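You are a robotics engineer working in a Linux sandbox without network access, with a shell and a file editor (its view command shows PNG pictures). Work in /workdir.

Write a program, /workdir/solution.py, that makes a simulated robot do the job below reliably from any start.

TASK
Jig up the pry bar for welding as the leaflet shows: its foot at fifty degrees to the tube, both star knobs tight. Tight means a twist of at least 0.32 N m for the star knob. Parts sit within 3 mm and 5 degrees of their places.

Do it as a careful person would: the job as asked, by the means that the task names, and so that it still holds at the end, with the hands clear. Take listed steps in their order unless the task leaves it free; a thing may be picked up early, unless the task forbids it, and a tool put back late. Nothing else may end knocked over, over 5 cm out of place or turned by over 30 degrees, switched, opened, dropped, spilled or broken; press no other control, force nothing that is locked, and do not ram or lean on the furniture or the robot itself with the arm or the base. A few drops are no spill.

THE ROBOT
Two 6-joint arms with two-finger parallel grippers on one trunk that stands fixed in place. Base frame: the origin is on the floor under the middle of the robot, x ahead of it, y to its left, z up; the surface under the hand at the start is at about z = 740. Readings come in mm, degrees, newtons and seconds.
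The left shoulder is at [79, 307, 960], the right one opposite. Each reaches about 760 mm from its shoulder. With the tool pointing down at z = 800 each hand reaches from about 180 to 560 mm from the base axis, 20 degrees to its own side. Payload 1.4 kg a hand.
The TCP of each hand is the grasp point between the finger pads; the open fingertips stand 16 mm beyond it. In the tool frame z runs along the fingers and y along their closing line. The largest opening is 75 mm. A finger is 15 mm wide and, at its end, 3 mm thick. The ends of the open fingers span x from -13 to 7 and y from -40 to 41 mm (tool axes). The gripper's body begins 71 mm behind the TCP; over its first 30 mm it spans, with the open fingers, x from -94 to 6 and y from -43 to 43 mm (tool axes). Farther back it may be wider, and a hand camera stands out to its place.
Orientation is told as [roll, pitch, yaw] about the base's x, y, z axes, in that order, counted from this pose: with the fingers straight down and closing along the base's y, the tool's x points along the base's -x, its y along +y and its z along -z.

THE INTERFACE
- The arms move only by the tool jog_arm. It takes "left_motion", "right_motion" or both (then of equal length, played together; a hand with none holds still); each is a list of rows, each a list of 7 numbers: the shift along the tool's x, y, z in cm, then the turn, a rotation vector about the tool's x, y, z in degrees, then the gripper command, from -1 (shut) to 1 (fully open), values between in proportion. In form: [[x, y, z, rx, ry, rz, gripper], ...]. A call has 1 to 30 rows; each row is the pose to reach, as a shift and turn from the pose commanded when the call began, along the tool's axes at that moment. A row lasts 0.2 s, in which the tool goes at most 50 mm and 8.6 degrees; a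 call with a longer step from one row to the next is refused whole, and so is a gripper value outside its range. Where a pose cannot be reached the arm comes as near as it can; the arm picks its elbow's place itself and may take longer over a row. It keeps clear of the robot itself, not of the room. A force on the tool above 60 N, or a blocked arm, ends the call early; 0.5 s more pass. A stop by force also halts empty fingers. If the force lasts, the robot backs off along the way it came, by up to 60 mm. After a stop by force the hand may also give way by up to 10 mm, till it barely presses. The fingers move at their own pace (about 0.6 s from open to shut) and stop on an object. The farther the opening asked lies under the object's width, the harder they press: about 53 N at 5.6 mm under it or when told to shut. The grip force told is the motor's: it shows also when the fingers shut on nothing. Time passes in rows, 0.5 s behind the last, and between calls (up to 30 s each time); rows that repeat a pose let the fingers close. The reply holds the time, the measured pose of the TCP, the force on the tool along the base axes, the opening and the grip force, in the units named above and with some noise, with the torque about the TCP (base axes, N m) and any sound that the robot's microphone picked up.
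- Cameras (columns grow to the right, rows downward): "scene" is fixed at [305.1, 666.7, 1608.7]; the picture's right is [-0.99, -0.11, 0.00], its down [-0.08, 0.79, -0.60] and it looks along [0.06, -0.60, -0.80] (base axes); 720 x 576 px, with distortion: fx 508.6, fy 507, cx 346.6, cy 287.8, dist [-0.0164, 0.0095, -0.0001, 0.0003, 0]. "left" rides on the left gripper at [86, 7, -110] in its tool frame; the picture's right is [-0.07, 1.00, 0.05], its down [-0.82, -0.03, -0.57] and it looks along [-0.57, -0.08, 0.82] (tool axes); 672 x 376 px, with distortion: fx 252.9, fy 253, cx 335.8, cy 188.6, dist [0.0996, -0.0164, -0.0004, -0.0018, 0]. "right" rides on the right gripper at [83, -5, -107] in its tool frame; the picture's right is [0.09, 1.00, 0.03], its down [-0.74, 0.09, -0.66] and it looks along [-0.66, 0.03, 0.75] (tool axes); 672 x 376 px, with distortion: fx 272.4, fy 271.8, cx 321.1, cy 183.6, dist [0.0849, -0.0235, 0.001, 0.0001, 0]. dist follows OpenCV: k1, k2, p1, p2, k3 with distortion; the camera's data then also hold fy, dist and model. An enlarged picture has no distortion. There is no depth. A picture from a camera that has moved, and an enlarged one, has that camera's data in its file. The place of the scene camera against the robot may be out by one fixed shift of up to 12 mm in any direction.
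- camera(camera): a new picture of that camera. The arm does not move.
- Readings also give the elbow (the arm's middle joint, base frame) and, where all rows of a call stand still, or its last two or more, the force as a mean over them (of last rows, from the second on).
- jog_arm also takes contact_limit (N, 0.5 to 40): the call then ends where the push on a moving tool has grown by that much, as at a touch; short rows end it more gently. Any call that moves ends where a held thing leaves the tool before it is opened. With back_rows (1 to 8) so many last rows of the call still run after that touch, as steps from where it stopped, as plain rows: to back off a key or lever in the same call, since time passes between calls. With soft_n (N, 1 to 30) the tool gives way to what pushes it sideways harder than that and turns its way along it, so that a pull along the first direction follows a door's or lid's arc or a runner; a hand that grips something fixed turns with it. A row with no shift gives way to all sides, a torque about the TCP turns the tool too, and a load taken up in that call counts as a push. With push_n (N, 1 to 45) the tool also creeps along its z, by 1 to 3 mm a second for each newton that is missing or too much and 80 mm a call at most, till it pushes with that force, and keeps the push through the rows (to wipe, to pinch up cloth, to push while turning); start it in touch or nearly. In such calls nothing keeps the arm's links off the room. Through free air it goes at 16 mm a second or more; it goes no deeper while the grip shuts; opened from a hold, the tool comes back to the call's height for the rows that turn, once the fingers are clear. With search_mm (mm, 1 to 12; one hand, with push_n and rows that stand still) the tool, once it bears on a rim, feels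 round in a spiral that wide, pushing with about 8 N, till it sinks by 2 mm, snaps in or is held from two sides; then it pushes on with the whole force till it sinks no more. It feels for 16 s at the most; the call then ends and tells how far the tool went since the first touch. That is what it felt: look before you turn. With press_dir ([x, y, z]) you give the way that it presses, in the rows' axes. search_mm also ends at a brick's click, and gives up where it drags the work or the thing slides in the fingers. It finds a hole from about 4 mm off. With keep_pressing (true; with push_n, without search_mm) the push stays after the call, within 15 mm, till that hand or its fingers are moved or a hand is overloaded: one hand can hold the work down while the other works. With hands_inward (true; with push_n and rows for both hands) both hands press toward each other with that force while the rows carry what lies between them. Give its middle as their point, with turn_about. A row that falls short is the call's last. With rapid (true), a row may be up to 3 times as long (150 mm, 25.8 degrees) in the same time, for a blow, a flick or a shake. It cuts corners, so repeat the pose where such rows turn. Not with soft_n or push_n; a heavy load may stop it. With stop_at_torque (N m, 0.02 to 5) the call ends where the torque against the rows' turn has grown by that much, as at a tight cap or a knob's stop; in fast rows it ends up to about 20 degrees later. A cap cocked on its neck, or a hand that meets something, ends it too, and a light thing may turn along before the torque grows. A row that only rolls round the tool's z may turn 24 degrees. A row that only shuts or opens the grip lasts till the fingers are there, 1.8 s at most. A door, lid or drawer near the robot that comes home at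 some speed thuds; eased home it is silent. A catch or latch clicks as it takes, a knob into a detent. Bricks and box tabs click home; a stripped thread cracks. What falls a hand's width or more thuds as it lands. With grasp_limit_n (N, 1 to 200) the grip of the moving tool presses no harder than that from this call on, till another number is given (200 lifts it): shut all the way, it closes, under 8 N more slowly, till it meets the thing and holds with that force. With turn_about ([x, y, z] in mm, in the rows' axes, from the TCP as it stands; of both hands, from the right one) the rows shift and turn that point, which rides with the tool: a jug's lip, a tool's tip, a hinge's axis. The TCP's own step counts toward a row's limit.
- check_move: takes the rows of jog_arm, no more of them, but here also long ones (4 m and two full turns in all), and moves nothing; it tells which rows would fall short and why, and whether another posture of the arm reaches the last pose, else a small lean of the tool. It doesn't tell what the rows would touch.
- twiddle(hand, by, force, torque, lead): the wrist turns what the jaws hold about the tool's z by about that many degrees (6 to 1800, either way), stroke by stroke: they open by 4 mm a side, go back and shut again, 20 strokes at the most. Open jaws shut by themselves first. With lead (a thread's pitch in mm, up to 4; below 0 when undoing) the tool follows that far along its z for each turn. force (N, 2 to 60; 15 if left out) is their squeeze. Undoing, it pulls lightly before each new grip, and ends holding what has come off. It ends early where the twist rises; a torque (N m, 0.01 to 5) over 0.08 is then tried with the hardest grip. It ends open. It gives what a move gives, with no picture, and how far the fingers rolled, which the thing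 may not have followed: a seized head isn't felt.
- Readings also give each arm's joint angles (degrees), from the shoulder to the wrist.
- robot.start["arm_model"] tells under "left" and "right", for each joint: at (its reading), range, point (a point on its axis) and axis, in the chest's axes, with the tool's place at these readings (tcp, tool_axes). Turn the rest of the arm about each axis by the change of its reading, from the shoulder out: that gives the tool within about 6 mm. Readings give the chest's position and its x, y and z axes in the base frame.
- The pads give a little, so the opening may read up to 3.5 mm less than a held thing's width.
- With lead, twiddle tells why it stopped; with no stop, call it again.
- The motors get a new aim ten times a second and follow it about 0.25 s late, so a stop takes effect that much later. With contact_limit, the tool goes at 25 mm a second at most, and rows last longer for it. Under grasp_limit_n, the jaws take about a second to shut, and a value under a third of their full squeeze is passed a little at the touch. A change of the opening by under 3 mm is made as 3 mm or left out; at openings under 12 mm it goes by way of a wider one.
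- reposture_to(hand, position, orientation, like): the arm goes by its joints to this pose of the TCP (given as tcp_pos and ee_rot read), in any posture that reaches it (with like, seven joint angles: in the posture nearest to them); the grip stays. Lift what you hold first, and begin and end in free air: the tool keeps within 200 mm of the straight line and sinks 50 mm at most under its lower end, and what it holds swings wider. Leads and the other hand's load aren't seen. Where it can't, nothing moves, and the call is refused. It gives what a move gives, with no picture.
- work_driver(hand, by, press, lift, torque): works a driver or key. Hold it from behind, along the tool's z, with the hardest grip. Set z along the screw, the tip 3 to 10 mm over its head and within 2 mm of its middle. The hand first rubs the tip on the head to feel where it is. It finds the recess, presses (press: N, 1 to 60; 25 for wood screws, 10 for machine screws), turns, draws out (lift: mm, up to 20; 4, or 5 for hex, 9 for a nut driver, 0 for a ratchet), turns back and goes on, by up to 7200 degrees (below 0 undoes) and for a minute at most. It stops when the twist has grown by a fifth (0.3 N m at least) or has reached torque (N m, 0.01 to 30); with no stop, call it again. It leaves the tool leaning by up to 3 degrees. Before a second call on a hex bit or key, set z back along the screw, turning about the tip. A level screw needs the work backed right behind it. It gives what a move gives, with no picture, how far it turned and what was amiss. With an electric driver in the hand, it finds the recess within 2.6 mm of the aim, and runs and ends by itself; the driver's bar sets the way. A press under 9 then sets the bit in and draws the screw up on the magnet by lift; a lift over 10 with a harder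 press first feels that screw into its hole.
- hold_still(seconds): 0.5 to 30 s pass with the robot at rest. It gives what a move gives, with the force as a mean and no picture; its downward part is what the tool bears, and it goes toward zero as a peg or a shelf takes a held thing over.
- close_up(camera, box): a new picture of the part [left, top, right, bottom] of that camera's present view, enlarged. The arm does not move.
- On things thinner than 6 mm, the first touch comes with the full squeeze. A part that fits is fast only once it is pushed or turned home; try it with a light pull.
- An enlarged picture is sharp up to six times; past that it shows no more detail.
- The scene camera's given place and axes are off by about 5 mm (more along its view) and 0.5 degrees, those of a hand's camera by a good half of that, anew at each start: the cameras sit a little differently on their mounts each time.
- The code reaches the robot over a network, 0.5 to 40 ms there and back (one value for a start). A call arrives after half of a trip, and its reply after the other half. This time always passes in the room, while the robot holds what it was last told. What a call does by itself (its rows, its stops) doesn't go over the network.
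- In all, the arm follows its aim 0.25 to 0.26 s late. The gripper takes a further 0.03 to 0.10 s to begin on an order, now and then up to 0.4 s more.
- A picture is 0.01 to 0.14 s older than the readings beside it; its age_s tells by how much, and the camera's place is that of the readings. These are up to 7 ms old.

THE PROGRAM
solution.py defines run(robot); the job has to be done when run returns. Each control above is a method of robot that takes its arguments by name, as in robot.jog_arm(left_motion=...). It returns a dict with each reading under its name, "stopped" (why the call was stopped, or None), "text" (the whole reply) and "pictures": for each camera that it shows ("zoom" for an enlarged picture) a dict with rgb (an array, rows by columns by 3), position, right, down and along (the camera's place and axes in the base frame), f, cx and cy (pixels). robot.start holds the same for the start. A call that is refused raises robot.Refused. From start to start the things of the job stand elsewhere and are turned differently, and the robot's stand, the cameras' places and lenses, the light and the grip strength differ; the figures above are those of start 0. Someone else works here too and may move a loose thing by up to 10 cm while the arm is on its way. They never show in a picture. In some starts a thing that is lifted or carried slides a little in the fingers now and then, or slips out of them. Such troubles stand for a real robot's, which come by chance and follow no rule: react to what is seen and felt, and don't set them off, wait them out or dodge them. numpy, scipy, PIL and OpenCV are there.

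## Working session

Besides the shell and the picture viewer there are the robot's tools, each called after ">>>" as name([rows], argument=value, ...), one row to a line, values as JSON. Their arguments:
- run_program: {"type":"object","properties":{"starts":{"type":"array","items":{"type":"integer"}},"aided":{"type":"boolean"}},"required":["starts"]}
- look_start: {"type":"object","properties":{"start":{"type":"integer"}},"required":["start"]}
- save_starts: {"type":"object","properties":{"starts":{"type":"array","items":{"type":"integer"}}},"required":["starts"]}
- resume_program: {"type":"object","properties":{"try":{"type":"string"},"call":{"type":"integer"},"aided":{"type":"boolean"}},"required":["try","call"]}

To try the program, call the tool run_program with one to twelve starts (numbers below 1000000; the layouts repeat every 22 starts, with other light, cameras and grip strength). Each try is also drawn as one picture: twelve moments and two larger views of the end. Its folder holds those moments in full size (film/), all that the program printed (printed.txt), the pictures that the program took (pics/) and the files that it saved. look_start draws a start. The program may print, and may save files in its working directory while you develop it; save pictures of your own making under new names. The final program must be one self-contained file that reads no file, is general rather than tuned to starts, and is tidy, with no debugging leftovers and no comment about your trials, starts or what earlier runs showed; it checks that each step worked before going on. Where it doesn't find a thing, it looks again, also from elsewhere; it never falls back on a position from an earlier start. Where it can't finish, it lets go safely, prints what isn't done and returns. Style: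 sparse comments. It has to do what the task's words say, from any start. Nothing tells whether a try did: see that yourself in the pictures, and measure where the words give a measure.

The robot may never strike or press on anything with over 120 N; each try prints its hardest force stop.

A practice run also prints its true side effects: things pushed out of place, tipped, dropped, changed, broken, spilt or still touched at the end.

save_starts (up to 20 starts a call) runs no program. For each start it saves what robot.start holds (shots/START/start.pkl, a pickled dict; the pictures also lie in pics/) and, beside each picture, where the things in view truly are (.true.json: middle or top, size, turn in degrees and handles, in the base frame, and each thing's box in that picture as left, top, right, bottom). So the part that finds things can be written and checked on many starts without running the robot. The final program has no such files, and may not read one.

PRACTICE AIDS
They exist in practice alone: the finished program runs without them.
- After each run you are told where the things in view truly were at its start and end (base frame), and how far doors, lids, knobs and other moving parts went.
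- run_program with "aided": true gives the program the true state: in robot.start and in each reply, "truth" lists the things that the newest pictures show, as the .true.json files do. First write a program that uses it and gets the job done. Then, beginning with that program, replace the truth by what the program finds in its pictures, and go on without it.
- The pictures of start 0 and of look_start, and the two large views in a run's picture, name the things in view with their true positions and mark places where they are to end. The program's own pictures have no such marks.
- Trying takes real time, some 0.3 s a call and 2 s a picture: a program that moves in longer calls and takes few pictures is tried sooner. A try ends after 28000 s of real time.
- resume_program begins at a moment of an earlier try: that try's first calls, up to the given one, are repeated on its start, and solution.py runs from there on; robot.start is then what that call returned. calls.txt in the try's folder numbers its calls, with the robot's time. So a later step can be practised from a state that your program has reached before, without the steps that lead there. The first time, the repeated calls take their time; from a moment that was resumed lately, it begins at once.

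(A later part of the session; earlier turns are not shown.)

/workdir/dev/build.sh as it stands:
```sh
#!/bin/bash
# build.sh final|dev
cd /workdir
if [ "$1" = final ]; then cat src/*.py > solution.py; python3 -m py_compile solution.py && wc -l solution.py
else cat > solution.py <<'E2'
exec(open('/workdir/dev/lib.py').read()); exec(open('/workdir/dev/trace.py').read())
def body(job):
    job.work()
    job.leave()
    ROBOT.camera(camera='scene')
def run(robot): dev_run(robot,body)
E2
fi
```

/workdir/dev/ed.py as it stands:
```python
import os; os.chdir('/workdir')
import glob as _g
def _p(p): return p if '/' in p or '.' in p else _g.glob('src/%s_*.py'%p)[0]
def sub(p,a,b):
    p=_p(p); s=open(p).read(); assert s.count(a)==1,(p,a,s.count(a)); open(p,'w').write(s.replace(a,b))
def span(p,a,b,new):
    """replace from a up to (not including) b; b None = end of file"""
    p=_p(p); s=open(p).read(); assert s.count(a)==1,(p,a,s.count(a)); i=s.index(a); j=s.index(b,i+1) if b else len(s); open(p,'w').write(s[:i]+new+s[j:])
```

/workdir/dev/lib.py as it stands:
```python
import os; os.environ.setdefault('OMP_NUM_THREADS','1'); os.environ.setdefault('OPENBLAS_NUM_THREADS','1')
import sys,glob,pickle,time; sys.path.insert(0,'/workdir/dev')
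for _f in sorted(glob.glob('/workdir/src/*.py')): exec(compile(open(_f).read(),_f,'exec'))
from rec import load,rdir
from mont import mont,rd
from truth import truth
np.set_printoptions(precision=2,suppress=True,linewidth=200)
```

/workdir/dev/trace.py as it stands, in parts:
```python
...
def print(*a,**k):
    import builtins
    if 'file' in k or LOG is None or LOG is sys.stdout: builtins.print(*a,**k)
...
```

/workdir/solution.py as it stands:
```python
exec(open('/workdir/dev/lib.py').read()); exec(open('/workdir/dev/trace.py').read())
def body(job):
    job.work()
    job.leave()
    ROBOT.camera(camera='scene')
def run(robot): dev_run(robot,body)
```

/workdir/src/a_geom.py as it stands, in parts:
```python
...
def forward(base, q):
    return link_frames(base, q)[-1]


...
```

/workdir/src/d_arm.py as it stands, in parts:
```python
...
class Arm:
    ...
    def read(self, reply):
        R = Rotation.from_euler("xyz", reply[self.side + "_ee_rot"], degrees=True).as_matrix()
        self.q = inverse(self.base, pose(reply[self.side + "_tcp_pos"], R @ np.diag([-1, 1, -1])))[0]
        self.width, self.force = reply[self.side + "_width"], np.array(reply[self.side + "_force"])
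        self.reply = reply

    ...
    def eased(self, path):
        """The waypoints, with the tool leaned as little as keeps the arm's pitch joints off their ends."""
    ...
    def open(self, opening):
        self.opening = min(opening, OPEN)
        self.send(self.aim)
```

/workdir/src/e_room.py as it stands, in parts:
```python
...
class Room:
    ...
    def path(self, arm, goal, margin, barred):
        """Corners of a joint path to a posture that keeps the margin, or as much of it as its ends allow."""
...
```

```bash
cd /workdir; cat src/d_arm.py
```

```text
# -------------------------------------------------------------------- arms

class Trouble(Exception):
    """A step did not go as planned."""


class Lost(Trouble):
    def __init__(self, part):
        super().__init__(f"the {part.kind} is not where it was")
        self.part = part


OPEN = 75.0
# How far the joints' zeros, the arm's foot, the camera's mount, the sag, the tool and the plate's size may be off.
ERROR_SPREAD = np.r_[0.5, 0.6, 0.7, 3, 1.5, 2, 13, 13, 10, 0.35, 0.5, 0.6, 3, 3, 3, 0.3, 0.3, 0.3,
                     0.1, 0.1, 0.3, 0.2, 1, 2.3, 2.5, 1]
SAG = np.array([0.17, 0.15, 0.62, 0.48])
TRUNK_LEAN = -0.9 * Y
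JOINT_PLAY, LAG_LIMIT = 0.09, 22.0
# The weights of the heavier parts in N, and by how many degrees a N m bends each joint.
WEIGHT = {"tube": 4.0, "foot": 6.5, "block": 3.0, "strap": 2.0, "saddle": 1.5}
SOFTNESS = np.array([0, 0.1, 0.2, 2.6, 2.6, 2.6])


class Arm:
    """One arm: its readings, its moves, and a model of where its hand truly is."""

    def __init__(self, robot, side):
        self.robot, self.side, self.sign = robot, side, 1 if side == "left" else -1
        self.base = np.round(robot.start["chest position"]) + (60, 300 * self.sign, 0)
        self.read(robot.start)
        self.aim, self.opening, self.adrift = self.q, OPEN, False
        picture = robot.start["pictures"][side]
        self.given_mount = inv(forward(self.base, self.q)) @ camera_pose(picture)
        self.lens = View(picture, np.eye(4), None)
        self.error, self.fix = np.zeros(len(ERROR_SPREAD)), np.eye(4)
        self.sightings, self.mount_fit = [], None
        self.partner, self.load, self.grip = None, None, None
        self.housing = apply(self.given_mount, box((-12, 12), (-12, 12), (-26, 0)))
        self.fittings = MOTOR + Body.of(self.housing, rod((-16, 0, -121), self.housing.mean(0), 6))
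        fingers, rest = Body(jaws(OPEN).solids[:-1]).skin(18), (PALM + self.fittings).skin(18)
        self.fitting_points, self.outline = self.fittings.skin(11), np.vstack([fingers, rest])
        self.jaw_travel = np.vstack([np.sign(fingers) * Y / 2, 0 * rest])
        rays = at_height(np.stack(np.meshgrid(np.linspace(-1.05, 1.05, 43), np.linspace(-0.55, 0.55, 23)), -1), 1)
        hidden = jaws(OPEN).hides(apply(self.given_mount, 300 * rays.reshape(-1, 3)), self.given_mount[:3, 3], -4)
        self.window = np.float32(~hidden).reshape(rays.shape[:2])

    def read(self, reply):
        R = Rotation.from_euler("xyz", reply[self.side + "_ee_rot"], degrees=True).as_matrix()
        self.q = inverse(self.base, pose(reply[self.side + "_tcp_pos"], R @ np.diag([-1, 1, -1])))[0]
        self.width, self.force = reply[self.side + "_width"], np.array(reply[self.side + "_force"])
        self.reply = reply

    def read_picture(self, picture):
        """A picture tells the arm's posture afresh."""
        self.q = inverse(self.base, camera_pose(picture) @ inv(self.given_mount))[0]

    def foot(self, error):
        return self.fix @ pose(self.base + error[6:9], rot(TRUNK_LEAN + error[9:12]))

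    @staticmethod
    def flex(q, error):
        """By how much the joints truly stand off their readings."""
        lift, elbow, pitch = np.moveaxis(np.radians(np.cumsum(q[..., 1:4], -1)), -1, 0)
        swing, none = np.radians(q[..., 4]), 0 * lift
        hand = np.sin(pitch) * np.cos(swing)
        fore = np.sin(elbow - np.radians(FOREARM_BEND)) + 0.3 * hand - 1
        levers = np.stack([none, 1.5 * np.sin(lift) + fore, fore, hand, np.cos(pitch) * np.sin(swing), none], -1)
        drift = nudge(q, error[22:25] + (4.19 * error[3], -0.77 * error[5], -0.77 * error[3]))
        drift /= np.maximum(np.abs(drift).max(-1, keepdims=True) / 8.6, 1)
        return error[:6] + levers * np.r_[0, SAG + error[18:22], 0] + drift

    def frames(self, q, error=None):
        error = self.error if error is None else error
        return self.foot(error) @ np.array(link_frames(0 * X, q + self.flex(q, error)))

    def tool_at(self, q, error=None):
        return self.frames(q, error)[-1]

    @property
    def tool(self):
        return self.tool_at(self.q)

    def mount(self, error=None):
        error = self.error if error is None else error
        return shifted(turned(self.given_mount, error[15:18], self.given_mount[:3, 3]), error[12:15])

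    def joints(self, T, rounds=6):
        """The joint readings that truly bring the tool to these poses, and their margin to the joints' ends."""
        true, margin = inverse(0 * X, inv(self.foot(self.error)) @ T)
        q = true
        for _ in range(rounds):
            q = true - self.flex(q, self.error)
        straight = (np.minimum(q, true)[..., 2] - FOREARM_BEND - 10) / 2
        ends = np.minimum(q - LOW, HIGH - q).min(-1)
        return q, np.min([ends - 6 * (ends < 1), straight, margin + 1], 0)

    def body(self, q=None, fittings=True):
        frames = self.frames(self.q if q is None else q)
        hand = (jaws(self.width) + (self.fittings if fittings else Body())).moved(frames[-1])
        return sum((link.moved(frame) for link, frame in zip(LINKS, frames)), hand)

    def cargo(self):
        return self.load.shape.body.moved(self.tool @ self.grip) if self.load else Body()

    def droop(self, q):
        """By how much the joints give under the load in these postures."""
        if not self.load:
            return 0 * q
        nudged = forward(self.base, q[..., None, :] + np.eye(7, 6) / 10) @ self.grip
        heights = apply(nudged, [self.load.shape.filling[0].mean(0)])[..., 0, 2]
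        return np.degrees(heights[..., 6:] - heights[..., :6]) / 100 * WEIGHT.get(self.load.kind, 0) * SOFTNESS

    def note(self, view, fit):
        """Keeps where a picture of a known thing shows the hand's camera to have been."""
        nudged = self.tool_at(view.q + JOINT_PLAY * np.eye(6)) @ inv(self.tool_at(view.q))
        play = np.c_[apply(nudged, [fit.centre])[:, 0] - fit.centre, rotvec(nudged)]
        whiten = np.linalg.inv(np.linalg.cholesky(fit.covariance + play.T @ play))
        self.sightings.append((view.q, inv(view.T) @ fit.motion, fit.centre, whiten))

    def note_fingers(self, views):
        """Finds the camera's place on the hand from where it sees the open fingers."""
        for view in views:
            view.T, view.robot_body = self.given_mount, Body()
        fingers = Thing("finger", finger_shape(OPEN), np.eye(4))
        fit = Fit([fingers], views, spread=(6, 0.3), reaches=(9, 5, 2.5, 1))
        fit.covariance += np.diag(np.repeat((0.3, 0.3), 3) ** 2)
        self.mount_fit = fit if fit.support > 0.35 else None

    def calibrate(self, origin, size_spread=1e-5):
        """Fits the model to all sightings; returns by what factor the plate is larger than assumed."""
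        q, seen, centres, whiten = (np.array(column) for column in zip(*self.sightings))
        self.fix = np.eye(4)

        def misses(x):
            error = x * ERROR_SPREAD
            cameras = self.tool_at(q, error) @ self.mount(error)
            cameras[:, :3, 3] = origin + (cameras[:, :3, 3] - origin) / (1 + error[-1] * size_spread)
            motion = cameras @ seen
            table = (whiten @ np.c_[apply(motion, centres[:, None])[:, 0] - centres, rotvec(motion)][..., None])[..., 0]
            if self.mount_fit:
                fit = self.mount_fit
                motion = self.mount(error) @ inv(self.given_mount) @ fit.motion
                miss = np.r_[apply(motion, fit.centre) - fit.centre, rotvec(motion)]
                table = np.vstack([table, np.linalg.solve(np.linalg.cholesky(fit.covariance), miss)])
            return table

        x = np.zeros(len(ERROR_SPREAD))
        for tolerance in (1e7, 1e4, 500, 60, 25, 25):
            table = misses(x)
            weight = np.repeat(1 / (1 + (table ** 2).sum(1) / tolerance), 6)
            J = np.stack([(misses(x + step) - table).ravel() / 1e-3 for step in 1e-3 * np.eye(len(x))], 1)
            x = x - np.linalg.solve(J.T @ (J * weight[:, None]) + np.eye(len(x)), J.T @ (weight * table.ravel()) + x)
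        self.error = x * ERROR_SPREAD
        return 1 + self.error[-1] * size_spread

    def eased(self, path):
        """The waypoints, with the tool leaned as little as keeps the arm's pitch joints off their ends."""
        spare = np.array([4, -90, -90, -90, 4, 4])
        tools = self.tool_at(np.clip(path, LOW + spare, HIGH - spare))
        if self.joints(tools, 3)[1].min() > 0:
            return path
        turns = np.multiply.outer(np.outer(np.arange(0, 7, 0.5), (1, -1)).ravel(), rot(path[:, :1] * Z) @ Y)
        q, margin = self.joints(turned(tools, turns, tools[:, :3, 3]))
        best = (np.minimum(margin, -0.5) - norm(turns) / 10).argmax(0)
        return path + q[best, np.arange(len(path))] - q[0]

    def play(self, path, **options):
        steps = inv(forward(self.base, self.aim)) @ forward(self.base, path)
        motion = np.c_[steps[:, :3, 3] / 10, rotvec(steps), np.full(len(path), 2 * self.opening / OPEN - 1)]
        try:
            reply = self.robot.jog_arm(**{self.side + "_motion": motion.tolist()}, **options)
        except self.robot.Refused as refusal:
            raise Trouble(f"a move of the {self.side} arm was refused: {refusal}") from None
        for arm in (self, self.partner):
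            arm.read(reply)
        stopped = reply["stopped"] or "out of reach" * ("out of reach" in reply["text"])
        self.aim = self.q if stopped else path[-1]
        self.adrift |= any(reason in stopped for reason in ("out of reach", "force on the tool", "blocked"))
        if self.adrift:
            self.settle()
        return stopped

    def settle(self):
        """Commands the measured pose, since a hard stop leaves the commanded one unknown."""
        position, orientation, like = (self.reply[self.side + key] for key in ("_tcp_pos", "_ee_rot", "_joint angles"))
        with contextlib.suppress(self.robot.Refused):
            self.robot.reposture_to(hand=self.side, position=position, orientation=orientation, like=like)
            self.aim, self.adrift = self.q, False

    def send(self, path, **options):
        """Plays joint waypoints, one a row; returns why the arm stopped early, if it did."""
        path = np.clip(self.eased(np.reshape(path, (-1, 6))), LOW - 1, HIGH + 1)
        for rows in np.array_split(path, -(-len(path) // 30)):
            if stopped := self.play(rows, **options):
                break
        if stopped and self.load:
            self.play([self.aim] * 4)
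        if self.load and self.width < 2.5:
            raise Lost(self.unload())
        return stopped

    def unload(self):
        part, self.load = self.load, None
        part.T = self.tool @ self.grip
        return part

    def rows(self, corners, step=45.0, turn=8.0):
        """Waypoints through the corners of a joint path that start and end gently."""
        fine = np.concatenate([np.linspace(a, b, 30) for a, b in zip([self.aim] + list(corners), corners)])
        tools = forward(self.base, fine)
        distance, angle = gap(tools[:-1], tools[1:])
        clock = np.r_[0, np.cumsum(np.maximum(distance / step, angle / turn) + 1e-9)]
        count = int(np.ceil(clock[-1] + 0.99))
        pace = np.r_[0.5, np.ones(count - 2), 0.5] if count > 1 else np.ones(1)
        times = np.cumsum(pace) / pace.sum() * clock[-1]
        return np.stack([np.interp(times, clock, column) for column in fine.T], 1)

    def line(self, T):
        """Moves the tool straight to a pose, as far as the arm reaches; returns why it stopped early, if it did."""
        distance, angle = gap(self.tool, T)
        q, margin = self.joints(blend(self.tool, T, np.linspace(0, 1, int(max(distance / 12, angle / 5)) + 2)))
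        q = q[1:max(np.cumprod(margin > min(margin[0] - 1, -2)).sum(), 2)]
        return self.send(q - self.droop(q))

    def reach(self, T, tolerance=3.0):
        """Moves the tool straight to a pose and makes up for the joints' lag, but does not push on if held up."""
        stopped, last_miss = self.line(T), np.inf if self.load else 12
        for attempt in range(5):
            miss, turn = (T - self.tool)[:3, 3], rotvec(T @ inv(self.tool))
            if stopped or not tolerance + 0.7 * attempt < norm(miss) < max(6, 0.8 * last_miss):
                break
            last_miss, share = norm(miss), min(0.9, 8 / norm(miss))
            stopped = self.shift(share * miss, unit(turn) * min(share * norm(turn), 2.5), T[:3, 3])
        if stopped:
            raise Trouble(f"the {self.side} arm was stopped: {stopped}")

    def displaced(self, shift, turn=0 * X, about=0 * X):
        """The arm's aim changed by small steps, wherever the tool has got to."""
        aim = self.tool_at(self.aim)
        return self.aim + self.joints(shifted(turned(aim, turn, about), shift))[0] - self.joints(aim)[0]

    def shift(self, shift, turn=0 * X, about=0 * X):
        at_ease = self.q - self.droop(self.q)
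        lag = (self.tool_at(self.aim) - self.tool_at(at_ease))[:3, 3]
        if norm(lag) > LAG_LIMIT and lag @ shift > 0:
            self.send(self.rows([at_ease], 8))
            raise Trouble(f"something holds the {self.side} hand up")
        return self.send(self.rows([self.displaced(shift, turn, about)], 8))

    def open(self, opening):
        self.opening = min(opening, OPEN)
        self.send(self.aim)
```

```bash
cd /workdir; cat src/c_vision.py | head -280
```

```text
# ------------------------------------------------------------------ vision

EDGE_BLEED = 0.15


def camera_pose(picture):
    axes = np.c_[picture["right"], picture["down"], picture["along"]]
    return pose(picture["position"], Rotation.from_matrix(axes).as_matrix())


def lookup(image, pixels, method=cv2.INTER_LINEAR):
    flat = np.reshape(pixels, (-1, 2)).astype(np.float32)
    grid = np.resize(flat, (len(flat) // 1024 + 1, 1024, 2))
    values = cv2.remap(image, grid, None, method).reshape((-1,) + image.shape[2:])
    return values[:len(flat)].reshape(np.shape(pixels)[:-1] + image.shape[2:])


class View:
    """An undistorted picture, the pose of its camera, and the robot's body at that moment."""

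    def __init__(self, picture, T, robot_body, arm=None):
        self.rgb, self.T, self.robot_body = picture["rgb"], T, robot_body
        self.arm, self.q = arm, arm and arm.q
        self.f, self.middle = picture["f"], np.array([picture["cx"], picture["cy"]]) - 0.5
        self.size = np.array(self.rgb.shape[1::-1])

    @property
    def eye(self):
        return self.T[:3, 3]

    @property
    def matrix(self):
        return np.array([(self.f, 0, self.middle[0]), (0, self.f, self.middle[1]), Z]) @ inv(self.T)[:3]

    def project(self, points):
        local = (points - self.eye) @ self.T[:3, :3]
        return local[..., :2] / np.maximum(local[..., 2:], 1) * self.f + self.middle

    def ground(self, pixels, height):
        rays = at_height((pixels - self.middle) / self.f, 1) @ self.T[:3, :3].T
        return self.eye + rays * (height - self.eye[2]) / np.minimum(rays[..., 2:], -1e-3)

    def inside(self, pixels, margin=2):
        return ((pixels >= margin) & (pixels < self.size - 1 - margin)).all(-1)

    def smooth(self, sigma):
        return cv2.GaussianBlur(self.rgb.astype(np.float32), (0, 0), sigma)

    def edges(self, points, tangents, reach, widths=None, colour=None, outward=None, tinted=None):
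        """What the picture offers near model edges: the way across each, offsets along it in mm, and strengths."""
        pixels = self.project(points)
        across = unit(np.cross(tangents, points - self.eye))
        lengthwise = unit(self.project(points + 0.1 * tangents) - pixels)
        normal = lengthwise[:, ::-1] * (1, -1)
        gain = ((self.project(points + 0.1 * across) - pixels) * normal).sum(1) * 10
        normal, gain = normal * np.sign(gain)[:, None], np.maximum(np.abs(gain), 1e-3)
        span = max(reach * np.median(gain), 2.5)
        blur = max(0.7, span / 14) if widths is None else 0.7
        steps = np.arange(-span, span + 0.01, 0.7 * blur)
        low, high = np.clip([pixels.min(0) - span - 12, pixels.max(0) + span + 14], 0, self.size).astype(int)
        image = cv2.GaussianBlur(self.rgb[low[1]:high[1], low[0]:high[0]].astype(np.float32), (0, 0), blur)
        line = (pixels - low)[:, None] + steps[:, None] * normal[:, None]

        def slope(at, direction):
            return lookup(image, at + blur * direction[:, None]) - lookup(image, at - blur * direction[:, None])

        if widths is None:
            response = norm(slope(line, normal))
            clean = np.maximum(response - 1.2 * norm(slope(line, lengthwise)), 0)
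        else:
            half = (self.project(points + np.cross(Z, tangents) * widths[:, None] / 2) - pixels) * normal
            half = (np.maximum(np.abs(half.sum(1)), 1.2)[:, None] * normal)[:, None]
            rise, fall = slope(line - half, normal)[..., 0], -slope(line + half, normal)[..., 0]
            clean = response = 1.7 * np.sqrt(np.maximum(rise, 0) * np.maximum(fall, 0))
        before, peak, after = response[:, :-2], response[:, 1:-1], response[:, 2:]
        clean, line = clean[:, 1:-1], line[:, 1:-1]
        floor = 4 + 0.06 * lookup(image, line).mean(-1)
        strength = clean ** 2 / (clean ** 2 + floor ** 2) * (peak >= before) * (peak > after)
        strength *= self.inside(line + low, 3)
        strength *= 0.7 + 0.3 * clean / np.maximum(clean.max(1, keepdims=True), 1e-6)
        fraction = np.clip(0.5 * (before - after) / np.minimum(before - 2 * peak + after, -1e-6), -1, 1)
        if colour:
            side = np.sign((outward * across).sum(1))
            out = (side[:, None] * normal * (1 + 1.5 * blur))[:, None]
            inner, outer = colour(lookup(image, line - out)), colour(lookup(image, line + out))
            suits = 0.2 + np.where(side[:, None], inner * (1 - 0.5 * outer), np.maximum(inner, outer))
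            usual = np.percentile((suits * (strength > 0.3)).max(1)[tinted], 40) if tinted.any() else 0
            strength[tinted] *= np.minimum(suits[tinted] / max(usual, 0.2), 1)
        return across, (steps[1:-1] + 0.7 * blur * fraction) / gain[:, None], strength, 1 / gain


class Thing:
    """A shape at a pose in the room."""

    def __init__(self, kind, shape, T):
        self.kind, self.shape, self.T, self.merit = kind, shape, T, 0.0

    @property
    def centre(self):
        return apply(self.T, self.shape.centre)

    @property
    def body(self):
        return self.shape.body.moved(self.T)

    def blot_edges(self, mask, view):
        shape = self.shape
        i, _ = shape.visible(apply(inv(self.T), view.eye))
        ends = shape.points[i, None] + (shape.tangents[i] * shape.lengths[i, None])[:, None] * [[-0.5], [0.5]]
        ends = view.project(apply(self.T, ends))
        width = int(3 + 3 * view.f / norm(self.centre - view.eye))
        cv2.polylines(mask, np.int32(ends[view.inside(ends, -20).all(1)].round()), False, 0, width)

    def paint_share(self, views, cover):
        """How much of what the pictures show in the thing's place has its colour."""
        if self.kind not in COLOURS:
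            return 1.0
        points, shares = apply(self.T, self.shape.filling[0][:60]), [0.0]
        for view in views:
            pixels = view.project(points)
            seen = view.inside(pixels) & ~(cover + view.robot_body).hides(points, view.eye)
            shares += list(COLOURS[self.kind](lookup(view.rgb, pixels))[seen])
        return np.mean(shares)

    def sight(self, view, T, cover, reach):
        shape = self.shape
        i, outward = shape.visible(apply(inv(T), view.eye))
        points = apply(T, shape.points[i] - outward * EDGE_BLEED * (self.kind != "finger"))
        tangents = shape.tangents[i] @ T[:3, :3].T
        lengths = shape.lengths[i] * norm(np.cross(tangents, unit(points - view.eye)))
        seen = view.inside(view.project(points), 4) & ~cover.hides(apply(self.T, shape.points[i]), view.eye)
        if seen.sum() < 3:
            return None
        offers = view.edges(points[seen], tangents[seen], reach, None, COLOURS.get(self.kind),
                            outward[seen] @ T[:3, :3].T, shape.tinted[i[seen]])
        return (points[seen], lengths[seen]) + offers


class Plate(Thing):
    """The jig plate, known by the lines painted on it."""

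    def __init__(self, T, scale):
        super().__init__("plate", plate_shape(scale), T)
        self.scale = scale

    def at(self, xy, z=0.0, yaw=0.0):
        return self.T @ pose(at_height(xy, z) * self.scale) @ spin(yaw)

    def sight(self, view, T, cover, reach):
        points, tangents = apply(T, MARK_POINTS * self.scale), MARK_TANGENTS @ T[:3, :3].T
        hidden = cover.hides(apply(self.T, MARK_POINTS * self.scale + Z), view.eye, -0.9)
        seen = view.inside(view.project(points), 4) & ~hidden
        if seen.sum() < 3:
            return None
        return (points[seen], np.full(seen.sum(), 3.5)) + view.edges(points[seen], tangents[seen], reach,
                                                                    MARK_WIDTHS[seen] * self.scale)


FLAT = np.diag([0.01, 0.01, 100, 1e4, 1e4, 0.1])


def information(spread):
    return spread if np.ndim(spread) == 2 else np.diag(np.repeat(spread, 3) ** -2.0)


class Fit:
    """The rigid motion of some things that lays their edges best onto the pictures.

    The spread (mm, degrees) or a full information matrix tells how far they may move,
    the slack how far each camera may be off, the doubt by what share their size may be off,
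    and the reaches how far edges are sought in each round.
    """

    def __init__(self, things, views, others=Body(), spread=(5, 10), reaches=(4, 2, 1), slack=0.0, doubt=0.0):
        self.centre = centre = np.mean([thing.centre for thing in things], 0)
        radius = max(norm(thing.centre - centre) + thing.shape.radius for thing in things)
        covers = [(others + view.robot_body).between(centre, view.eye, radius + 15) for view in views]
        prior = block_diag(information(spread), *[
            np.linalg.inv((loose ** 2 + 1e-4) * np.eye(3) + doubt ** 2 * np.outer(view.eye - centre, view.eye - centre))
            for view, loose in zip(views, np.broadcast_to(slack, len(views)))])
        x = np.zeros(len(prior))
        self.expected, self.found, normal = np.zeros(len(views)), np.zeros(len(views)), prior
        for reach in reaches:
            blocks = []
            for v, (view, cover) in enumerate(zip(views, covers)):
                motion = shifted(self.motion_of(x), x[6 + 3 * v:9 + 3 * v])
                for thing in things:
                    sight = thing.sight(view, motion @ thing.T, cover, reach)
                    if sight:
                        points, lengths, across = sight[:3]
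                        J = np.zeros((len(points), len(x)))
                        J[:, :3] = J[:, 6 + 3 * v:9 + 3 * v] = across
                        J[:, 3:6] = np.radians(np.cross(points - apply(motion, centre), across))
                        blocks.append((v, J, lengths, *sight[3:]))
            step = np.zeros(len(x))
            for share in (0.7, 0.45, 0.3, 0.2):
                normal, pull = prior.copy(), -prior @ x
                self.expected[:], self.found[:] = 0, 0
                for v, J, lengths, offsets, strength, pixel in blocks:
                    misses = offsets - (J @ step)[:, None]
                    merit = strength / (1 + (misses / (share * reach + 0.7 * pixel[:, None])) ** 2) ** 2
                    best = np.arange(len(J)), merit.argmax(1)
                    weight = merit[best] * lengths / 10 / ((0.3 * pixel) ** 2 + 0.1 ** 2)
                    normal += J.T @ (J * weight[:, None])
                    pull += J.T @ (weight * offsets[best])
                    self.expected[v] += lengths.sum()
                    self.found[v] += lengths @ (strength / (1 + (misses / (0.5 + 0.6 * pixel[:, None])) ** 4)).max(1)
                step = np.linalg.solve(normal, pull)
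            x[3:6], step[3:6] = rotvec(rot(step[3:6]) @ rot(x[3:6])), 0
            x += step
        self.motion, self.shifts = self.motion_of(x), x[6:].reshape(-1, 3)
        self.T = self.motion @ things[0].T
        self.covariance = np.linalg.inv(normal)[:6, :6]
        self.support = self.found.sum() / (self.expected.sum() + 10)

    def motion_of(self, x):
        return shifted(turned(np.eye(4), x[3:6], self.centre), x[:3])


def tint(*ramps):
    """How well a colour suits a thing: a product of ramps over log(red / green) and log(green / blue)."""
    def share(rgb):
        red, green, blue = np.moveaxis(np.log(rgb + np.float32(10)), -1, 0)
        return np.prod([np.clip((a * (red - green) + b * (green - blue) - start) / (full - start), 0, 1)
                        for a, b, start, full in ramps], 0)
    return share


def darkness(image, *windows):
    """How much darker each pixel is than its surroundings, in each of these windows at least."""
    light = np.log(functools.reduce(np.maximum, cv2.split(image)) + np.float32(10))
    return np.min([cv2.morphologyEx(light, cv2.MORPH_BLACKHAT, np.uint8(window)) for window in windows], 0)


def hollow(image):
    return np.clip(2 * darkness(image, np.ones((1, 25)), np.ones((25, 1)), np.eye(19), np.eye(19)[::-1]) - 0.6, 0, 1)


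def dusky(image):
    return np.clip(4 * darkness(image, np.ones((45, 45))) - 0.4, 0, 1)


def blackish(rgb):
    top = np.maximum(np.maximum(rgb[..., 0], rgb[..., 1]), rgb[..., 2])
    return tint((1, 1, 0.5, 0.25), (1, 1, -0.4, -0.2), (1, 0, -0.25, -0.12))(rgb) / (1 + (top / 150) ** 6)


COLOURS = {
    "finger": lambda rgb: 1 / (1 + (rgb.max(-1) / 80) ** 4),
    "pin": tint((1, -0.35, 0.28, 0.68)),
    "chill": tint((1, 0, 0.25, 0.6), (-0.35, 1, -0.3, -0.05)),
    "strap": tint((-1, 0, 0.0, 0.22), (0, 1, -0.05, 0.1)),
    "saddle": tint((-1, -1, 0.1, 0.4), (0, -1, -0.05, 0.08)),
    "block": tint((-0.7, 1, 0.35, 0.85)),
    "knob": blackish,
}


def edge_pixels(image, mask=1):
    """The pixels on edges, the weakest first, with the slope across each and its strength."""
    dx, dy = (cv2.Sobel(np.log(image + 25), -1, *order) * 1000 for order in ((1, 0), (0, 1)))
    rows, columns = np.nonzero(cv2.Canny(np.int16(dx), np.int16(dy), 90, 160, L2gradient=True) * mask)
    slopes = np.stack([dx[rows, columns], dy[rows, columns]], -1)
    slopes = slopes[np.arange(len(rows)), norm(slopes).argmax(1)]
    order = np.argsort(norm(slopes))
    return np.c_[columns, rows][order], slopes[order], (norm(slopes) / np.hypot(norm(slopes), 300))[order]


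class Evidence:
    """What several pictures agree on in a box of space, cell by cell: colours, and level edges by direction."""

    CELL, WAYS = 4.0, 12

    def __init__(self, views, low, high, cover):
        self.low = np.asarray(low, float)
        self.size = np.ceil((high - self.low) / self.CELL).astype(int) + 1
        self.heights = self.low[2] + self.CELL * np.arange(self.size[2])
        self.views, self.masks, self.polls, self.taken = views, [], {}, np.zeros(self.size[::-1], bool)
```

```bash
cd /workdir; grep -n -B8 -A6 "steps farther" runs/052_start144/log.txt | cut -c1-200; grep -n "^ *3[78][0-9]" runs/052_start144/calls.txt | cut -c1-220 | sed -n 8,13p
```

```text
120- 360  472     see tube r 0.75 [0.8 0.8] d [-4.5 -0.2  0.6] [-3.1  0.3  2. ] sc 5.3 L E[-3.4  0.6  2.8] t7/5
121- 360  472  hand over from right
122- 364  477     see tube r 0.83 [0.8 0.8] d [-0.3  0.3 -0.9] [ 1.2 -0.2 -0.8] sc 4.1 L E[-2.6 -0.1  2.7] t58/59
123- 368  483     see tube l 0.73 [0.8 0.4] d [-4.5  2.6 12.4] [-0.4 -5.1  0.3] sc 0.9 L E[-1.   9.5 -6.5] t58/59
124- 371  485     see tube l 0.79 [0.9 0.7] d [ 2.7  0.3 -0.6] [0.6 0.1 0.1] sc 4.3 L E[ 1.3  8.  -5.9] t58/59
125- 373  487   grasped 38.8 of 38.7 [-0.8  0.3  0.7]
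126- 377  490     see tube l 0.82 [1.  0.9] d [3.1 0.  0.9] [ 0.1 -0.1  0.2] sc 0.4 L E[-1.3 10.2 -5.8] t57/57
127- 377  490  seat tube left lean 30
128: 380  505 TROUBLE a move of the left arm was refused: row 6 steps farther than a row can; nothing moved
129- 380  505  seat tube left lean 30
130- 383  516     jig l 0.77 252 [-0.   0.2  1.7] [ 0.2  0.6 -0.5]
131- 385  516     see tube l 0.86 [0.8 0.9] d [  3.2  -0.1 -10.1] [1.2 5.2 0.9] sc 0.6 S E[-0.6 -0.9  1.1] t4/4
132- 387  518     jig l 0.79 232 [0.9 1.3 0.1] [-0.  -0.   0.3]
133- 389  518     see tube l 0.82 [0.8 0.9] d [-0.5 -0.2  0.2] [0.7 0.2 0.2] sc 1.7 S E[-0.4 -1.3  0.1] t2/1
134- 391  520     jig l 0.78 239 [-0.4 -0.   0.1] [ 0.  -0.1  0. ]
377:377 490.0 s close_up
378:378 494.1 s jog_arm
379:379 505.7 s jog_arm
380:380 511.6 s jog_arm
381:381 516.6 s jog_arm
382:382 516.6 s close_up
```

```bash
cd /workdir; grep -n "\.send(\|\.play(" src/*.py | cut -c1-190; sed -n 280,540p src/c_vision.py
```

```text
src/d_arm.py:197:            if stopped := self.play(rows, **options):
src/d_arm.py:200:            self.play([self.aim] * 4)
src/d_arm.py:226:        return self.send(q - self.droop(q))
src/d_arm.py:249:            self.send(self.rows([at_ease], 8))
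src/d_arm.py:251:        return self.send(self.rows([self.displaced(shift, turn, about)], 8))
src/d_arm.py:255:        self.send(self.aim)
src/e_room.py:130:            stopped = arm.send(rows[1:])
src/e_room.py:137:            arm.send(arm.rows(rows[reached::-1][:3]))
src/h_hands.py:182:                arm.send(arm.displaced(-3 * Z))
src/h_hands.py:183:        arm.send(arm.rows([arm.displaced(pull + 4 * unit(pull))], 8))
src/h_hands.py:253:        arm.send(arm.displaced(shifts, turns * min(88 / arm.load.shape.radius, 2.2), centre))
src/h_hands.py:359:            arm.send(arm.joints(shifted(arc[len(arc) // 2::-1], height * Z))[0])
src/h_hands.py:368:                arm.send(q[norm(q - arm.aim).argmin()::-1])
src/h_hands.py:378:        if not arm.send(q[1:], stop_at_torque=SNUG_TORQUE):
src/h_hands.py:381:        if not len(rest) or not arm.send(arm.rows(rest[:10], turn=3.2), stop_at_torque=FINAL_TORQUE):
src/h_hands.py:385:        arm.send(arm.q)
        self.views, self.masks, self.polls, self.taken = views, [], {}, np.zeros(self.size[::-1], bool)
        for view in views:
            pixels = np.stack(np.meshgrid(*[(np.arange(n // 8) + 0.5) * n / (n // 8) for n in view.size]), -1)
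            spots = view.ground(pixels, low[2]).reshape(-1, 3)
            hidden = (view.robot_body + cover).hides(spots, view.eye, -4) | (unit(view.eye - spots)[:, 2] < 0.45)
            self.masks.append(cv2.resize(np.uint8(~hidden).reshape(pixels.shape[:2]), tuple(view.size)))
        self.count = self.gather(np.float32(mask[::2, ::2]) for mask in self.masks) + 0.7
        self.unexplained = [mask.copy() for mask in self.masks]

    def explain(self, thing):
        """Leaves a known thing's space and edges out of further searches."""
        body = thing.body
        ranges = [np.arange(a - 4, b + 8, self.CELL) for a, b in zip(body.low.min(0), body.high.max(0))]
        cells = self.cells(np.stack(np.meshgrid(*ranges), -1)).ravel()
        self.taken.put(cells[body.distance(self.middles(cells), 3) < 2], True)
        for view, mask in zip(self.views, self.unexplained):
            thing.blot_edges(mask, view)
        vars(self).pop("edges", None)

    def gather(self, half_size_images):
        total = np.zeros(self.size[::-1], np.float32)
        for view, image in zip(self.views, half_size_images):
            lens = view.matrix * [[1], [1], [2]]
            for layer, z in zip(total, self.heights):
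                H = np.c_[lens[:, :2] * self.CELL, lens @ np.r_[self.low[:2], z, 1]]
                layer += cv2.warpPerspective(image, H, tuple(self.size[:2]), flags=cv2.WARP_INVERSE_MAP | 1)
        return total

    def votes(self, colour):
        if colour not in self.polls:
            images = (colour(cv2.pyrDown(view.rgb)) * mask[::2, ::2] for view, mask in zip(self.views, self.masks))
            self.polls[colour] = self.gather(np.float32(image) for image in images) / self.count
        return self.polls[colour]

    def edges(self):
        volume = np.zeros((self.WAYS, *self.size[::-1]), np.float16)
        for view, mask in zip(self.views, self.unexplained):
            pixels, slopes, strength = edge_pixels(view.smooth(1.1), mask)
            spots = view.ground(pixels, self.heights[:, None, None])
            way = heading(view.ground(pixels + unit(slopes)[:, ::-1] * (1, -1), self.low[2]) - spots[0]) * self.WAYS / 180
            cells = self.cells(spots)
            for parity in (0, 1):
                nearest = np.round((way - parity) / 2).astype(int) * 2 + parity
                share = strength * np.minimum(1.6 * (1 - np.abs(way - nearest)), 1)
                volume.reshape(self.WAYS, -1)[nearest % self.WAYS, cells] += share
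        for k, count in enumerate(self.count):
            layer = np.float32(volume[:, k]) / count
            layer[:, 0, 0] = 0
            for way, image in enumerate(layer):
                volume[way, k] = 1.5 * cv2.GaussianBlur(image, (3, 3), 0.65) - 2 * cv2.blur(image, (11, 11))
        return volume

    def cells(self, points):
        """The number of the cell that holds each point; zero outside the box."""
        x, y, z = np.moveaxis(((points - self.low) / self.CELL + 1.5).astype(np.int32) - 1, -1, 0)
        inside = (x >= 0) & (y >= 0) & (z >= 0) & (x < self.size[0]) & (y < self.size[1]) & (z < self.size[2])
        return ((z * self.size[1] + y) * self.size[0] + x) * inside

    def middles(self, cells):
        return self.low + self.CELL * np.stack(np.unravel_index(cells, self.size[::-1])[::-1], 1)

    def blobs(self, colour, radius, wanted, count):
        """Places where most pictures show the colour and its surroundings do not."""
        votes, wide = self.votes(colour) ** 2, int(radius / 3) * 2 + 3
        contrast = ndimage.uniform_filter(votes * ~self.taken, 3) - 1.3 * ndimage.uniform_filter(votes, (3, wide, wide))
        contrast = ndimage.gaussian_filter(np.maximum(contrast, 0) ** 2, (1, radius / 16, radius / 16))
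        cells = np.flatnonzero((contrast > 2e-4) & (contrast == ndimage.maximum_filter(contrast, 3)))
        spots = self.middles(cells[np.argsort(-contrast.take(cells))])
        spots = spots[wanted(spots)]
        return spots[distinct(spots, count, 0.7 * radius)]

    def level_poses(self, shape, rests, heights, wanted, count, rng):
        """Poses, resting between two heights, that lay the thing's level edges onto those of the pictures."""
        numbers = np.flatnonzero((self.edges > 0.1) & ~self.taken)
        ways, cells = np.divmod(numbers, self.size.prod())
        columns = wanted(self.middles(np.arange(self.size[:2].prod())))
        chance = np.float64(self.edges.take(numbers)) ** 3 * columns[cells % len(columns)]
        if not chance.any():
            return []
        drawn = rng.choice(len(numbers), 150000, p=chance / chance.sum())
        rests = np.array(rests)[:, :3, :3]
        points, tangents = (np.array(column) for column in zip(*[self.level_edges(shape, R[2]) for R in rests]))
        face, index = rng.integers(len(rests), size=len(drawn)), rng.integers(points.shape[1], size=len(drawn))
        spots, anchors = self.middles(cells[drawn]), points[face, index]
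        lowest = spots[:, 2] - (anchors * rests[face, 2]).sum(1) + (rests[:, 2] @ shape.corners.T).min(1)[face]
        keep = (lowest > heights[0]) & (lowest < heights[1])
        if not keep.any():
            return []
        yaw = (ways[drawn] + rng.uniform(-0.5, 0.5, len(drawn))) * 180 / self.WAYS + 180 * (np.arange(len(drawn)) % 2)
        yaw -= heading(tangents @ np.swapaxes(rests, 1, 2))[face, index]
        R = rot(yaw[keep, None] * Z) @ rests[face[keep]]

        def score(poses):
            up = (poses[:, 2, :3] @ rests[:, 2].T).argmax(1)
            way = np.round(heading(tangents[up] @ np.swapaxes(poses[:, :3, :3], 1, 2)) * self.WAYS / 180)
            places = self.cells(apply(poses, points[up])) + way.astype(int) % self.WAYS * self.size.prod()
            sunk = self.taken.take(self.cells(apply(poses, shape.filling[0][:20]))).mean(1)
            return np.minimum(np.float32(self.edges.take(places)), 0.4).mean(1) - np.maximum(sunk - 0.15, 0)

        turn = min(200 / shape.radius, 5) * np.array([0.5, 0.5, 1])
        stages = [(300, 20, 4, 1.5 * turn), (150, 30, 3, turn), (60, 40, 2, turn), (count, 40, 1.2, 0.6 * turn)]
        return climb(score, pose(spots[keep] - (R @ anchors[keep, :, None])[..., 0], R), stages, rng, shape)[0]

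    @staticmethod
    def level_edges(shape, up, count=70):
        points, tangents = (column[LOOKS @ up > 0.8].reshape(-1, 3) for column in shape.aspects[:2])
        level = np.random.default_rng(0).choice(np.flatnonzero(np.abs(tangents @ up) < 0.4), count)
        return points[level], tangents[level]


class Gallery:
    """Pictures of one place, brought to one scale and prepared to judge many poses of a thing at once."""

    WAYS = 8

    def __init__(self, kind, shape, centre, views, cover, leeway=25.0):
        self.shape, self.colour, self.sheets = shape, COLOURS.get(kind), []
        cell = 0.55 + shape.radius / 100
        self.size = size = 2 * int((1.15 * shape.radius + leeway) / cell)
        for view in views:
            R = rot(align(view.T[:3, 2], centre - view.eye)) @ view.T[:3, :3]
            ticks = ((np.arange(20) + 0.5) / 20 - 0.5) * size * cell
            spots = (centre + at_height(np.stack(np.meshgrid(ticks, ticks), -1)) @ R.T).reshape(-1, 3)
            near = spots + unit(view.eye - spots) * min(shape.radius, 30)
            hidden = (cover + view.robot_body).between(centre, view.eye, size * cell).hides(near, view.eye, -2)
            free = np.float32(view.inside(view.project(spots), 6) & ~hidden).reshape(20, 20)
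            corner = centre - (R[:, 0] + R[:, 1]) * size / 2 * cell
            H = view.matrix @ np.vstack([np.c_[R[:, :2] * cell / 2, corner], Z])
            image = cv2.pyrDown(cv2.warpPerspective(view.rgb, H, (2 * size, 2 * size), flags=cv2.WARP_INVERSE_MAP | 1,
                                                    borderMode=cv2.BORDER_REPLICATE))
            free = cv2.resize(free, (size, size))
            free[[0, -1]] = free[:, [0, -1]] = 0
            pixels, slopes, strength = edge_pixels(np.float32(image))
            layers = np.zeros((size, size, self.WAYS), np.float32)
            off = wrap((heading(slopes)[:, None] + 90) * self.WAYS / 180 - np.arange(self.WAYS), self.WAYS)
            layers[pixels[:, 1], pixels[:, 0]] = strength[:, None] * np.clip(2 - 2 * np.abs(off), 0, 1)
            layers = 1.5 * cv2.GaussianBlur(layers, (0, 0), 1.0) + 3 * cv2.GaussianBlur(layers, (0, 0), 3.0)
            layers -= 0.1 + cv2.blur(layers.mean(2), (21, 21))[..., None]
            paint = cv2.GaussianBlur(np.float32(self.colour(image)), (0, 0), 1.5) if self.colour else None
            self.sheets.append((np.float32(inv(pose(view.eye, R))), np.float32(norm(centre - view.eye) / cell),
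                                layers, paint, free))

    def score(self, poses):
        points, tangents, outward, lengths = self.shape.aspects
        total, weight = np.zeros(len(poses)), 0.5
        for to_camera, f, layers, paint, free in self.sheets:
            local = to_camera @ np.float32(poses)
            R, centres = local[:, :3, :3], apply(local, [self.shape.centre])
            look = ((centres @ R)[:, 0] @ LOOKS.T).argmin(1)
            x, y, z = np.moveaxis(R @ np.swapaxes(points[look], 1, 2) + local[:, :3, 3:], 1, 0)
            dx, dy, dz = np.moveaxis(R @ np.swapaxes(tangents[look], 1, 2), 1, 0)
            x, y = x / z, y / z

            def index(u, v):
                u, v = (np.clip(a + (self.size / 2 + 0.5), 0, self.size - 1).astype(np.int32) for a in (u, v))
                return v * self.size + u

            way = (np.arctan2(dy - y * dz, dx - x * dz) * (self.WAYS / np.pi) + (self.WAYS + 0.5)).astype(np.int32)
            here = index(f * x, f * y)
            merit = layers.take(here * self.WAYS + way % self.WAYS)
            if self.colour:
                ox, oy, _ = np.moveaxis(R @ np.swapaxes(outward[look], 1, 2), 1, 0) * 2.5
                merit += paint.take(index(f * x - ox, f * y - oy)) - paint.take(index(f * x + ox, f * y + oy))
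            total += (merit * free.take(here)).mean(1) * np.sqrt(lengths[look] / lengths.mean())
            weight += free[self.size // 4:-self.size // 4, self.size // 4:-self.size // 4].mean()
        return total / weight


def distinct(signatures, count, apart):
    """The first few rows that differ from each other."""
    left, chosen = np.arange(len(signatures)), []
    while len(left) and len(chosen) < count:
        chosen.append(left[0])
        left = left[norm(signatures[left] - signatures[left[0]]) > apart]
    return chosen


def climb(score, poses, stages, rng, shape=None):
    """Improves the best of many poses by ever smaller random steps; with a shape, keeps them varied."""
    values = np.concatenate([score(poses[i:i + 4000]) for i in range(0, len(poses), 4000)])
    centre = shape.centre if shape else np.zeros(3)
    for keep, count, shift, turn in stages:
        poses = poses[np.argsort(-values)[:8 * keep]]
        poses = poses[distinct(shape.signature(poses), keep, 6 + shape.radius / 12)] if shape else poses[:keep]
        steps = rng.normal(size=(len(poses), count, 6)) * np.r_[np.broadcast_to(shift, 3), np.broadcast_to(turn, 3)]
        steps[:, 0] = 0
        R = rot(steps[..., 3:]) @ poses[:, None, :3, :3]
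        tried = pose(apply(poses, [centre]) + steps[..., :3] - R @ centre, R)
        table = score(tried.reshape(-1, 4, 4)).reshape(len(poses), count)
        poses, values = tried[np.arange(len(poses)), table.argmax(1)], table.max(1)
    order = np.argsort(-values)
    return poses[order], values[order]


def dark_spots(view):
    return darkness(view.smooth(1.2), np.ones((25, 25))) > 0.6


def plate_guesses(view, height):
    """Poses of a plate of the drawn size that put two of its holes on two dark spots."""
    _, _, stats, middles = cv2.connectedComponentsWithStats(dark_spots(view).astype(np.uint8))
    spots = view.ground(middles, height)
    cell = norm(np.cross(view.ground(middles + (1, 0), height) - spots, view.ground(middles + (0, 1), height) - spots))
    area = stats[:, 4] * cell
    spots = spots[(area > 40) & (area < 420) & (stats[:, 4] > 0.45 * stats[:, 2] * stats[:, 3])]
    guesses = [np.zeros((0, 4, 4))]
    for a, b in itertools.combinations(HOLES[[0, 2, 3, 5, 7, 8, 9, 10]], 2):
        ratio = norm(spots[:, None] - spots) / norm(b - a)
        i, j = np.nonzero((ratio > 0.86) & (ratio < 1.12))
        if norm(b - a) > 150 and len(i):
            R = spin(heading(spots[j] - spots[i]) - heading(b - a))[:, :3, :3]
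            guesses.append(pose(view.eye + (spots[i] - view.eye) / ratio[i, j, None] - R @ a, R))
    return np.concatenate(guesses)


def seek_plate(view, guesses, scale, rng):
    def nearness(mask):
        near = np.exp(-cv2.distanceTransform((~mask).astype(np.uint8), cv2.DIST_L2, 3) / 4)
        return near - cv2.blur(near, (41, 41))

    lines = cv2.morphologyEx(view.smooth(0.7)[..., 0], cv2.MORPH_TOPHAT, np.ones((7, 7))) > 18
    cues = [(nearness(lines), MARK_POINTS[::6] * scale), (nearness(dark_spots(view)), HOLES * scale)]

    def score(poses):
        return sum(lookup(image, view.project(apply(poses, points))).mean(1) for image, points in cues)

    plate, fits = Plate(np.eye(4), scale), []
    for plate.T in climb(score, guesses, [(40, 60, 3, 1.5), (12, 100, 1.5, 0.8)], rng)[0][:5]:
        fits.append(Fit([plate], [view], spread=(20, 5), reaches=(10, 6, 3, 1.5)))
    return max(fits, key=lambda fit: fit.found[0])


def seek_leaflet(view, plate_centre, rng):
    """The leaflet that leans behind the plate: a light border round much print."""
    light = np.log(view.smooth(1.0).min(2) + 10)
    ink = cv2.morphologyEx(light, cv2.MORPH_BLACKHAT, np.ones((13, 13)))
    paper = light + ink
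    printed = np.minimum(cv2.blur(np.float32((ink > 0.45) & (paper > np.log(130))), (21, 21)) * 8, 1)
    light = cv2.blur(light, (3, 3))
    places = plate_centre + rng.normal((200, 30, 0), (70, 110, 0), (8000, 3))
    guesses, best = pose(places) @ spin(rng.uniform(-45, 45, len(places))), []
    for scale in (0.9, 0.96, 1.02, 1.08):
        def border(inset):
            up, side = 320 * scale - inset, 224 * scale - inset
            corners = [(up, side), (inset, side), (inset, -side), (up, -side)]
            return along(loop([a * unit((151, 0, 283)) + y * Y for a, y in corners]), 25)[0]

        inner = border(6)
        outer = inner + (inner - inner.mean(0)) * (0.11, 0.08, 0.11)
        page, beyond = np.vstack([border(50), border(110)]), border(-40)[::2]

        def score(poses):
            a, b, c, d = (view.project(apply(poses, points)) for points in (inner, outer, page, beyond))
            step = np.tanh(3 * (lookup(light, a) - lookup(light, b))) * view.inside(b)
            return step.mean(1) + lookup(printed, c).mean(1) - 0.5 * lookup(printed, d).mean(1)

        poses, values = climb(score, guesses, [(40, 60, (12, 12, 0), (0, 0, 3)), (8, 100, (4, 4, 0), (0, 0, 1))], rng)
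        best.append((values[0], scale, poses[0]))
    _, scale, T = max(best)
    return Thing("leaflet", leaflet_shape(scale), T)
```

```bash
cd /workdir; python - <<'E'
exec(open('/workdir/dev/ed.py').read())
sub('d','''    def play(self, path, **options):''','''    def in_strides(self, path):
        """The waypoints, with one more wherever a step is too long for a row."""
        starts = np.vstack([self.aim, path[:-1]])
        distance, angle = gap(forward(self.base, starts), forward(self.base, path))
        long = np.flatnonzero((distance > 49.9) | (angle > 8.58))
        return np.insert(path, long, (starts + path)[long] / 2, 0)

    def play(self, path, **options):''')
sub('d','''path = np.clip(self.eased(np.reshape(path, (-1, 6))), LOW - 1, HIGH + 1)''','''path = self.in_strides(np.clip(self.eased(np.reshape(path, (-1, 6))), LOW - 1, HIGH + 1))''')
E
dev/build.sh final; python - <<'E'
import solution as s, numpy as np, types
a=types.SimpleNamespace(aim=np.array([0,20,90,60,0,0.]),base=np.array([60,300,960.]))
p=a.aim+np.array([[0,0,0,5,0,0],[0,0,0,17,0,0],[0,0,0,18,0,0.]])
print(s.Arm.in_strides(a,p)); print(s.Arm.in_strides(a,p[:1]))
E
awk 'length>126' solution.py | wc -l; grep -n "open(\|print(\|truth\|/workdir\|#" solution.py | grep -v "arm.open\|def open\|\.open(" | cut -c1-170; rm -rf runs/05[0-2]_*/{cp,pics,looks.pkl}; sed -n '/^def run/,$p' solution.py; cp solution.py backup/solution_053.py
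```

```text
2807 solution.py
[[ 0. 20. 90. 65.  0.  0.]
 [ 0. 20. 90. 71.  0.  0.]
 [ 0. 20. 90. 77.  0.  0.]
 [ 0. 20. 90. 78.  0.  0.]]
[[ 0. 20. 90. 65.  0.  0.]]
0
17:# ---------------------------------------------------------------- geometry
109:# -------------------------------------------------------------- kinematics
164:# ------------------------------------------------------------------ shapes
384:# The jig at its drawn size, in mm. The origin is the middle of the plate's top, the lettering at +y.
468:# The hand in its tool frame; a finger's y counts from the face of its pad.
498:# ------------------------------------------------------------------ vision
1038:# -------------------------------------------------------------------- arms
1051:# How far the joints' zeros, the arm's foot, the camera's mount, the sag, the tool and the plate's size may be off.
1057:# The weights of the heavier parts in N, and by how many degrees a N m bends each joint.
1300:# -------------------------------------------------------------------- room
1666:# ------------------------------------------------------------ finding things
1735:                # Seen from one side only, a painted outline looks like the part itself.
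1834:# ---------------------------------------------------------------- planning
1837:# The poses of a part that cannot be told from the plain one.
1840:# How far each part goes down between first meeting the jig and sitting in its place.
1842:# The ways in which the jaws can close on a part, each with the spots to close on.
1859:# Where no grip can be reached, the jaws may close askew by these turns.
1861:# The foot goes in tip first and drawn back, where its taper leaves room; it then pushes the tube home and slides on.
2086:# ---------------------------------------------------------------- handling
2090:# How far, in mm and degrees, a part may be off when it has been set into its place, and when it surely lies on its seat.
2232:            # The opening tells how far the jaws have turned the part square to them.
2472:# ----------------------------------------------------------------- the job
2484:# The sleeve goes along with the tube, so that mainly its height tells whether it sits.
2702:            # A part that slips out at the last moment may have dropped right in.
2785:                print(f"Setback: {trouble}.")
2807:    print("Not done: " + "; ".join(job.undone()) + "." if job.undone() else "The pry bar is jigged up.")
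def run(robot):
    job = Job(robot)
    job.work()
    job.leave()
    print("Not done: " + "; ".join(job.undone()) + "." if job.undone() else "The pry bar is jigged up.")
```

```bash
cd /workdir; wc -l solution.py; cmp solution.py backup/solution_053.py && echo same; ls runs | tail -3; ls resume.txt 2>/dev/null
```

```text
2807 solution.py
same
052_start144
052_start145
052_start146
```

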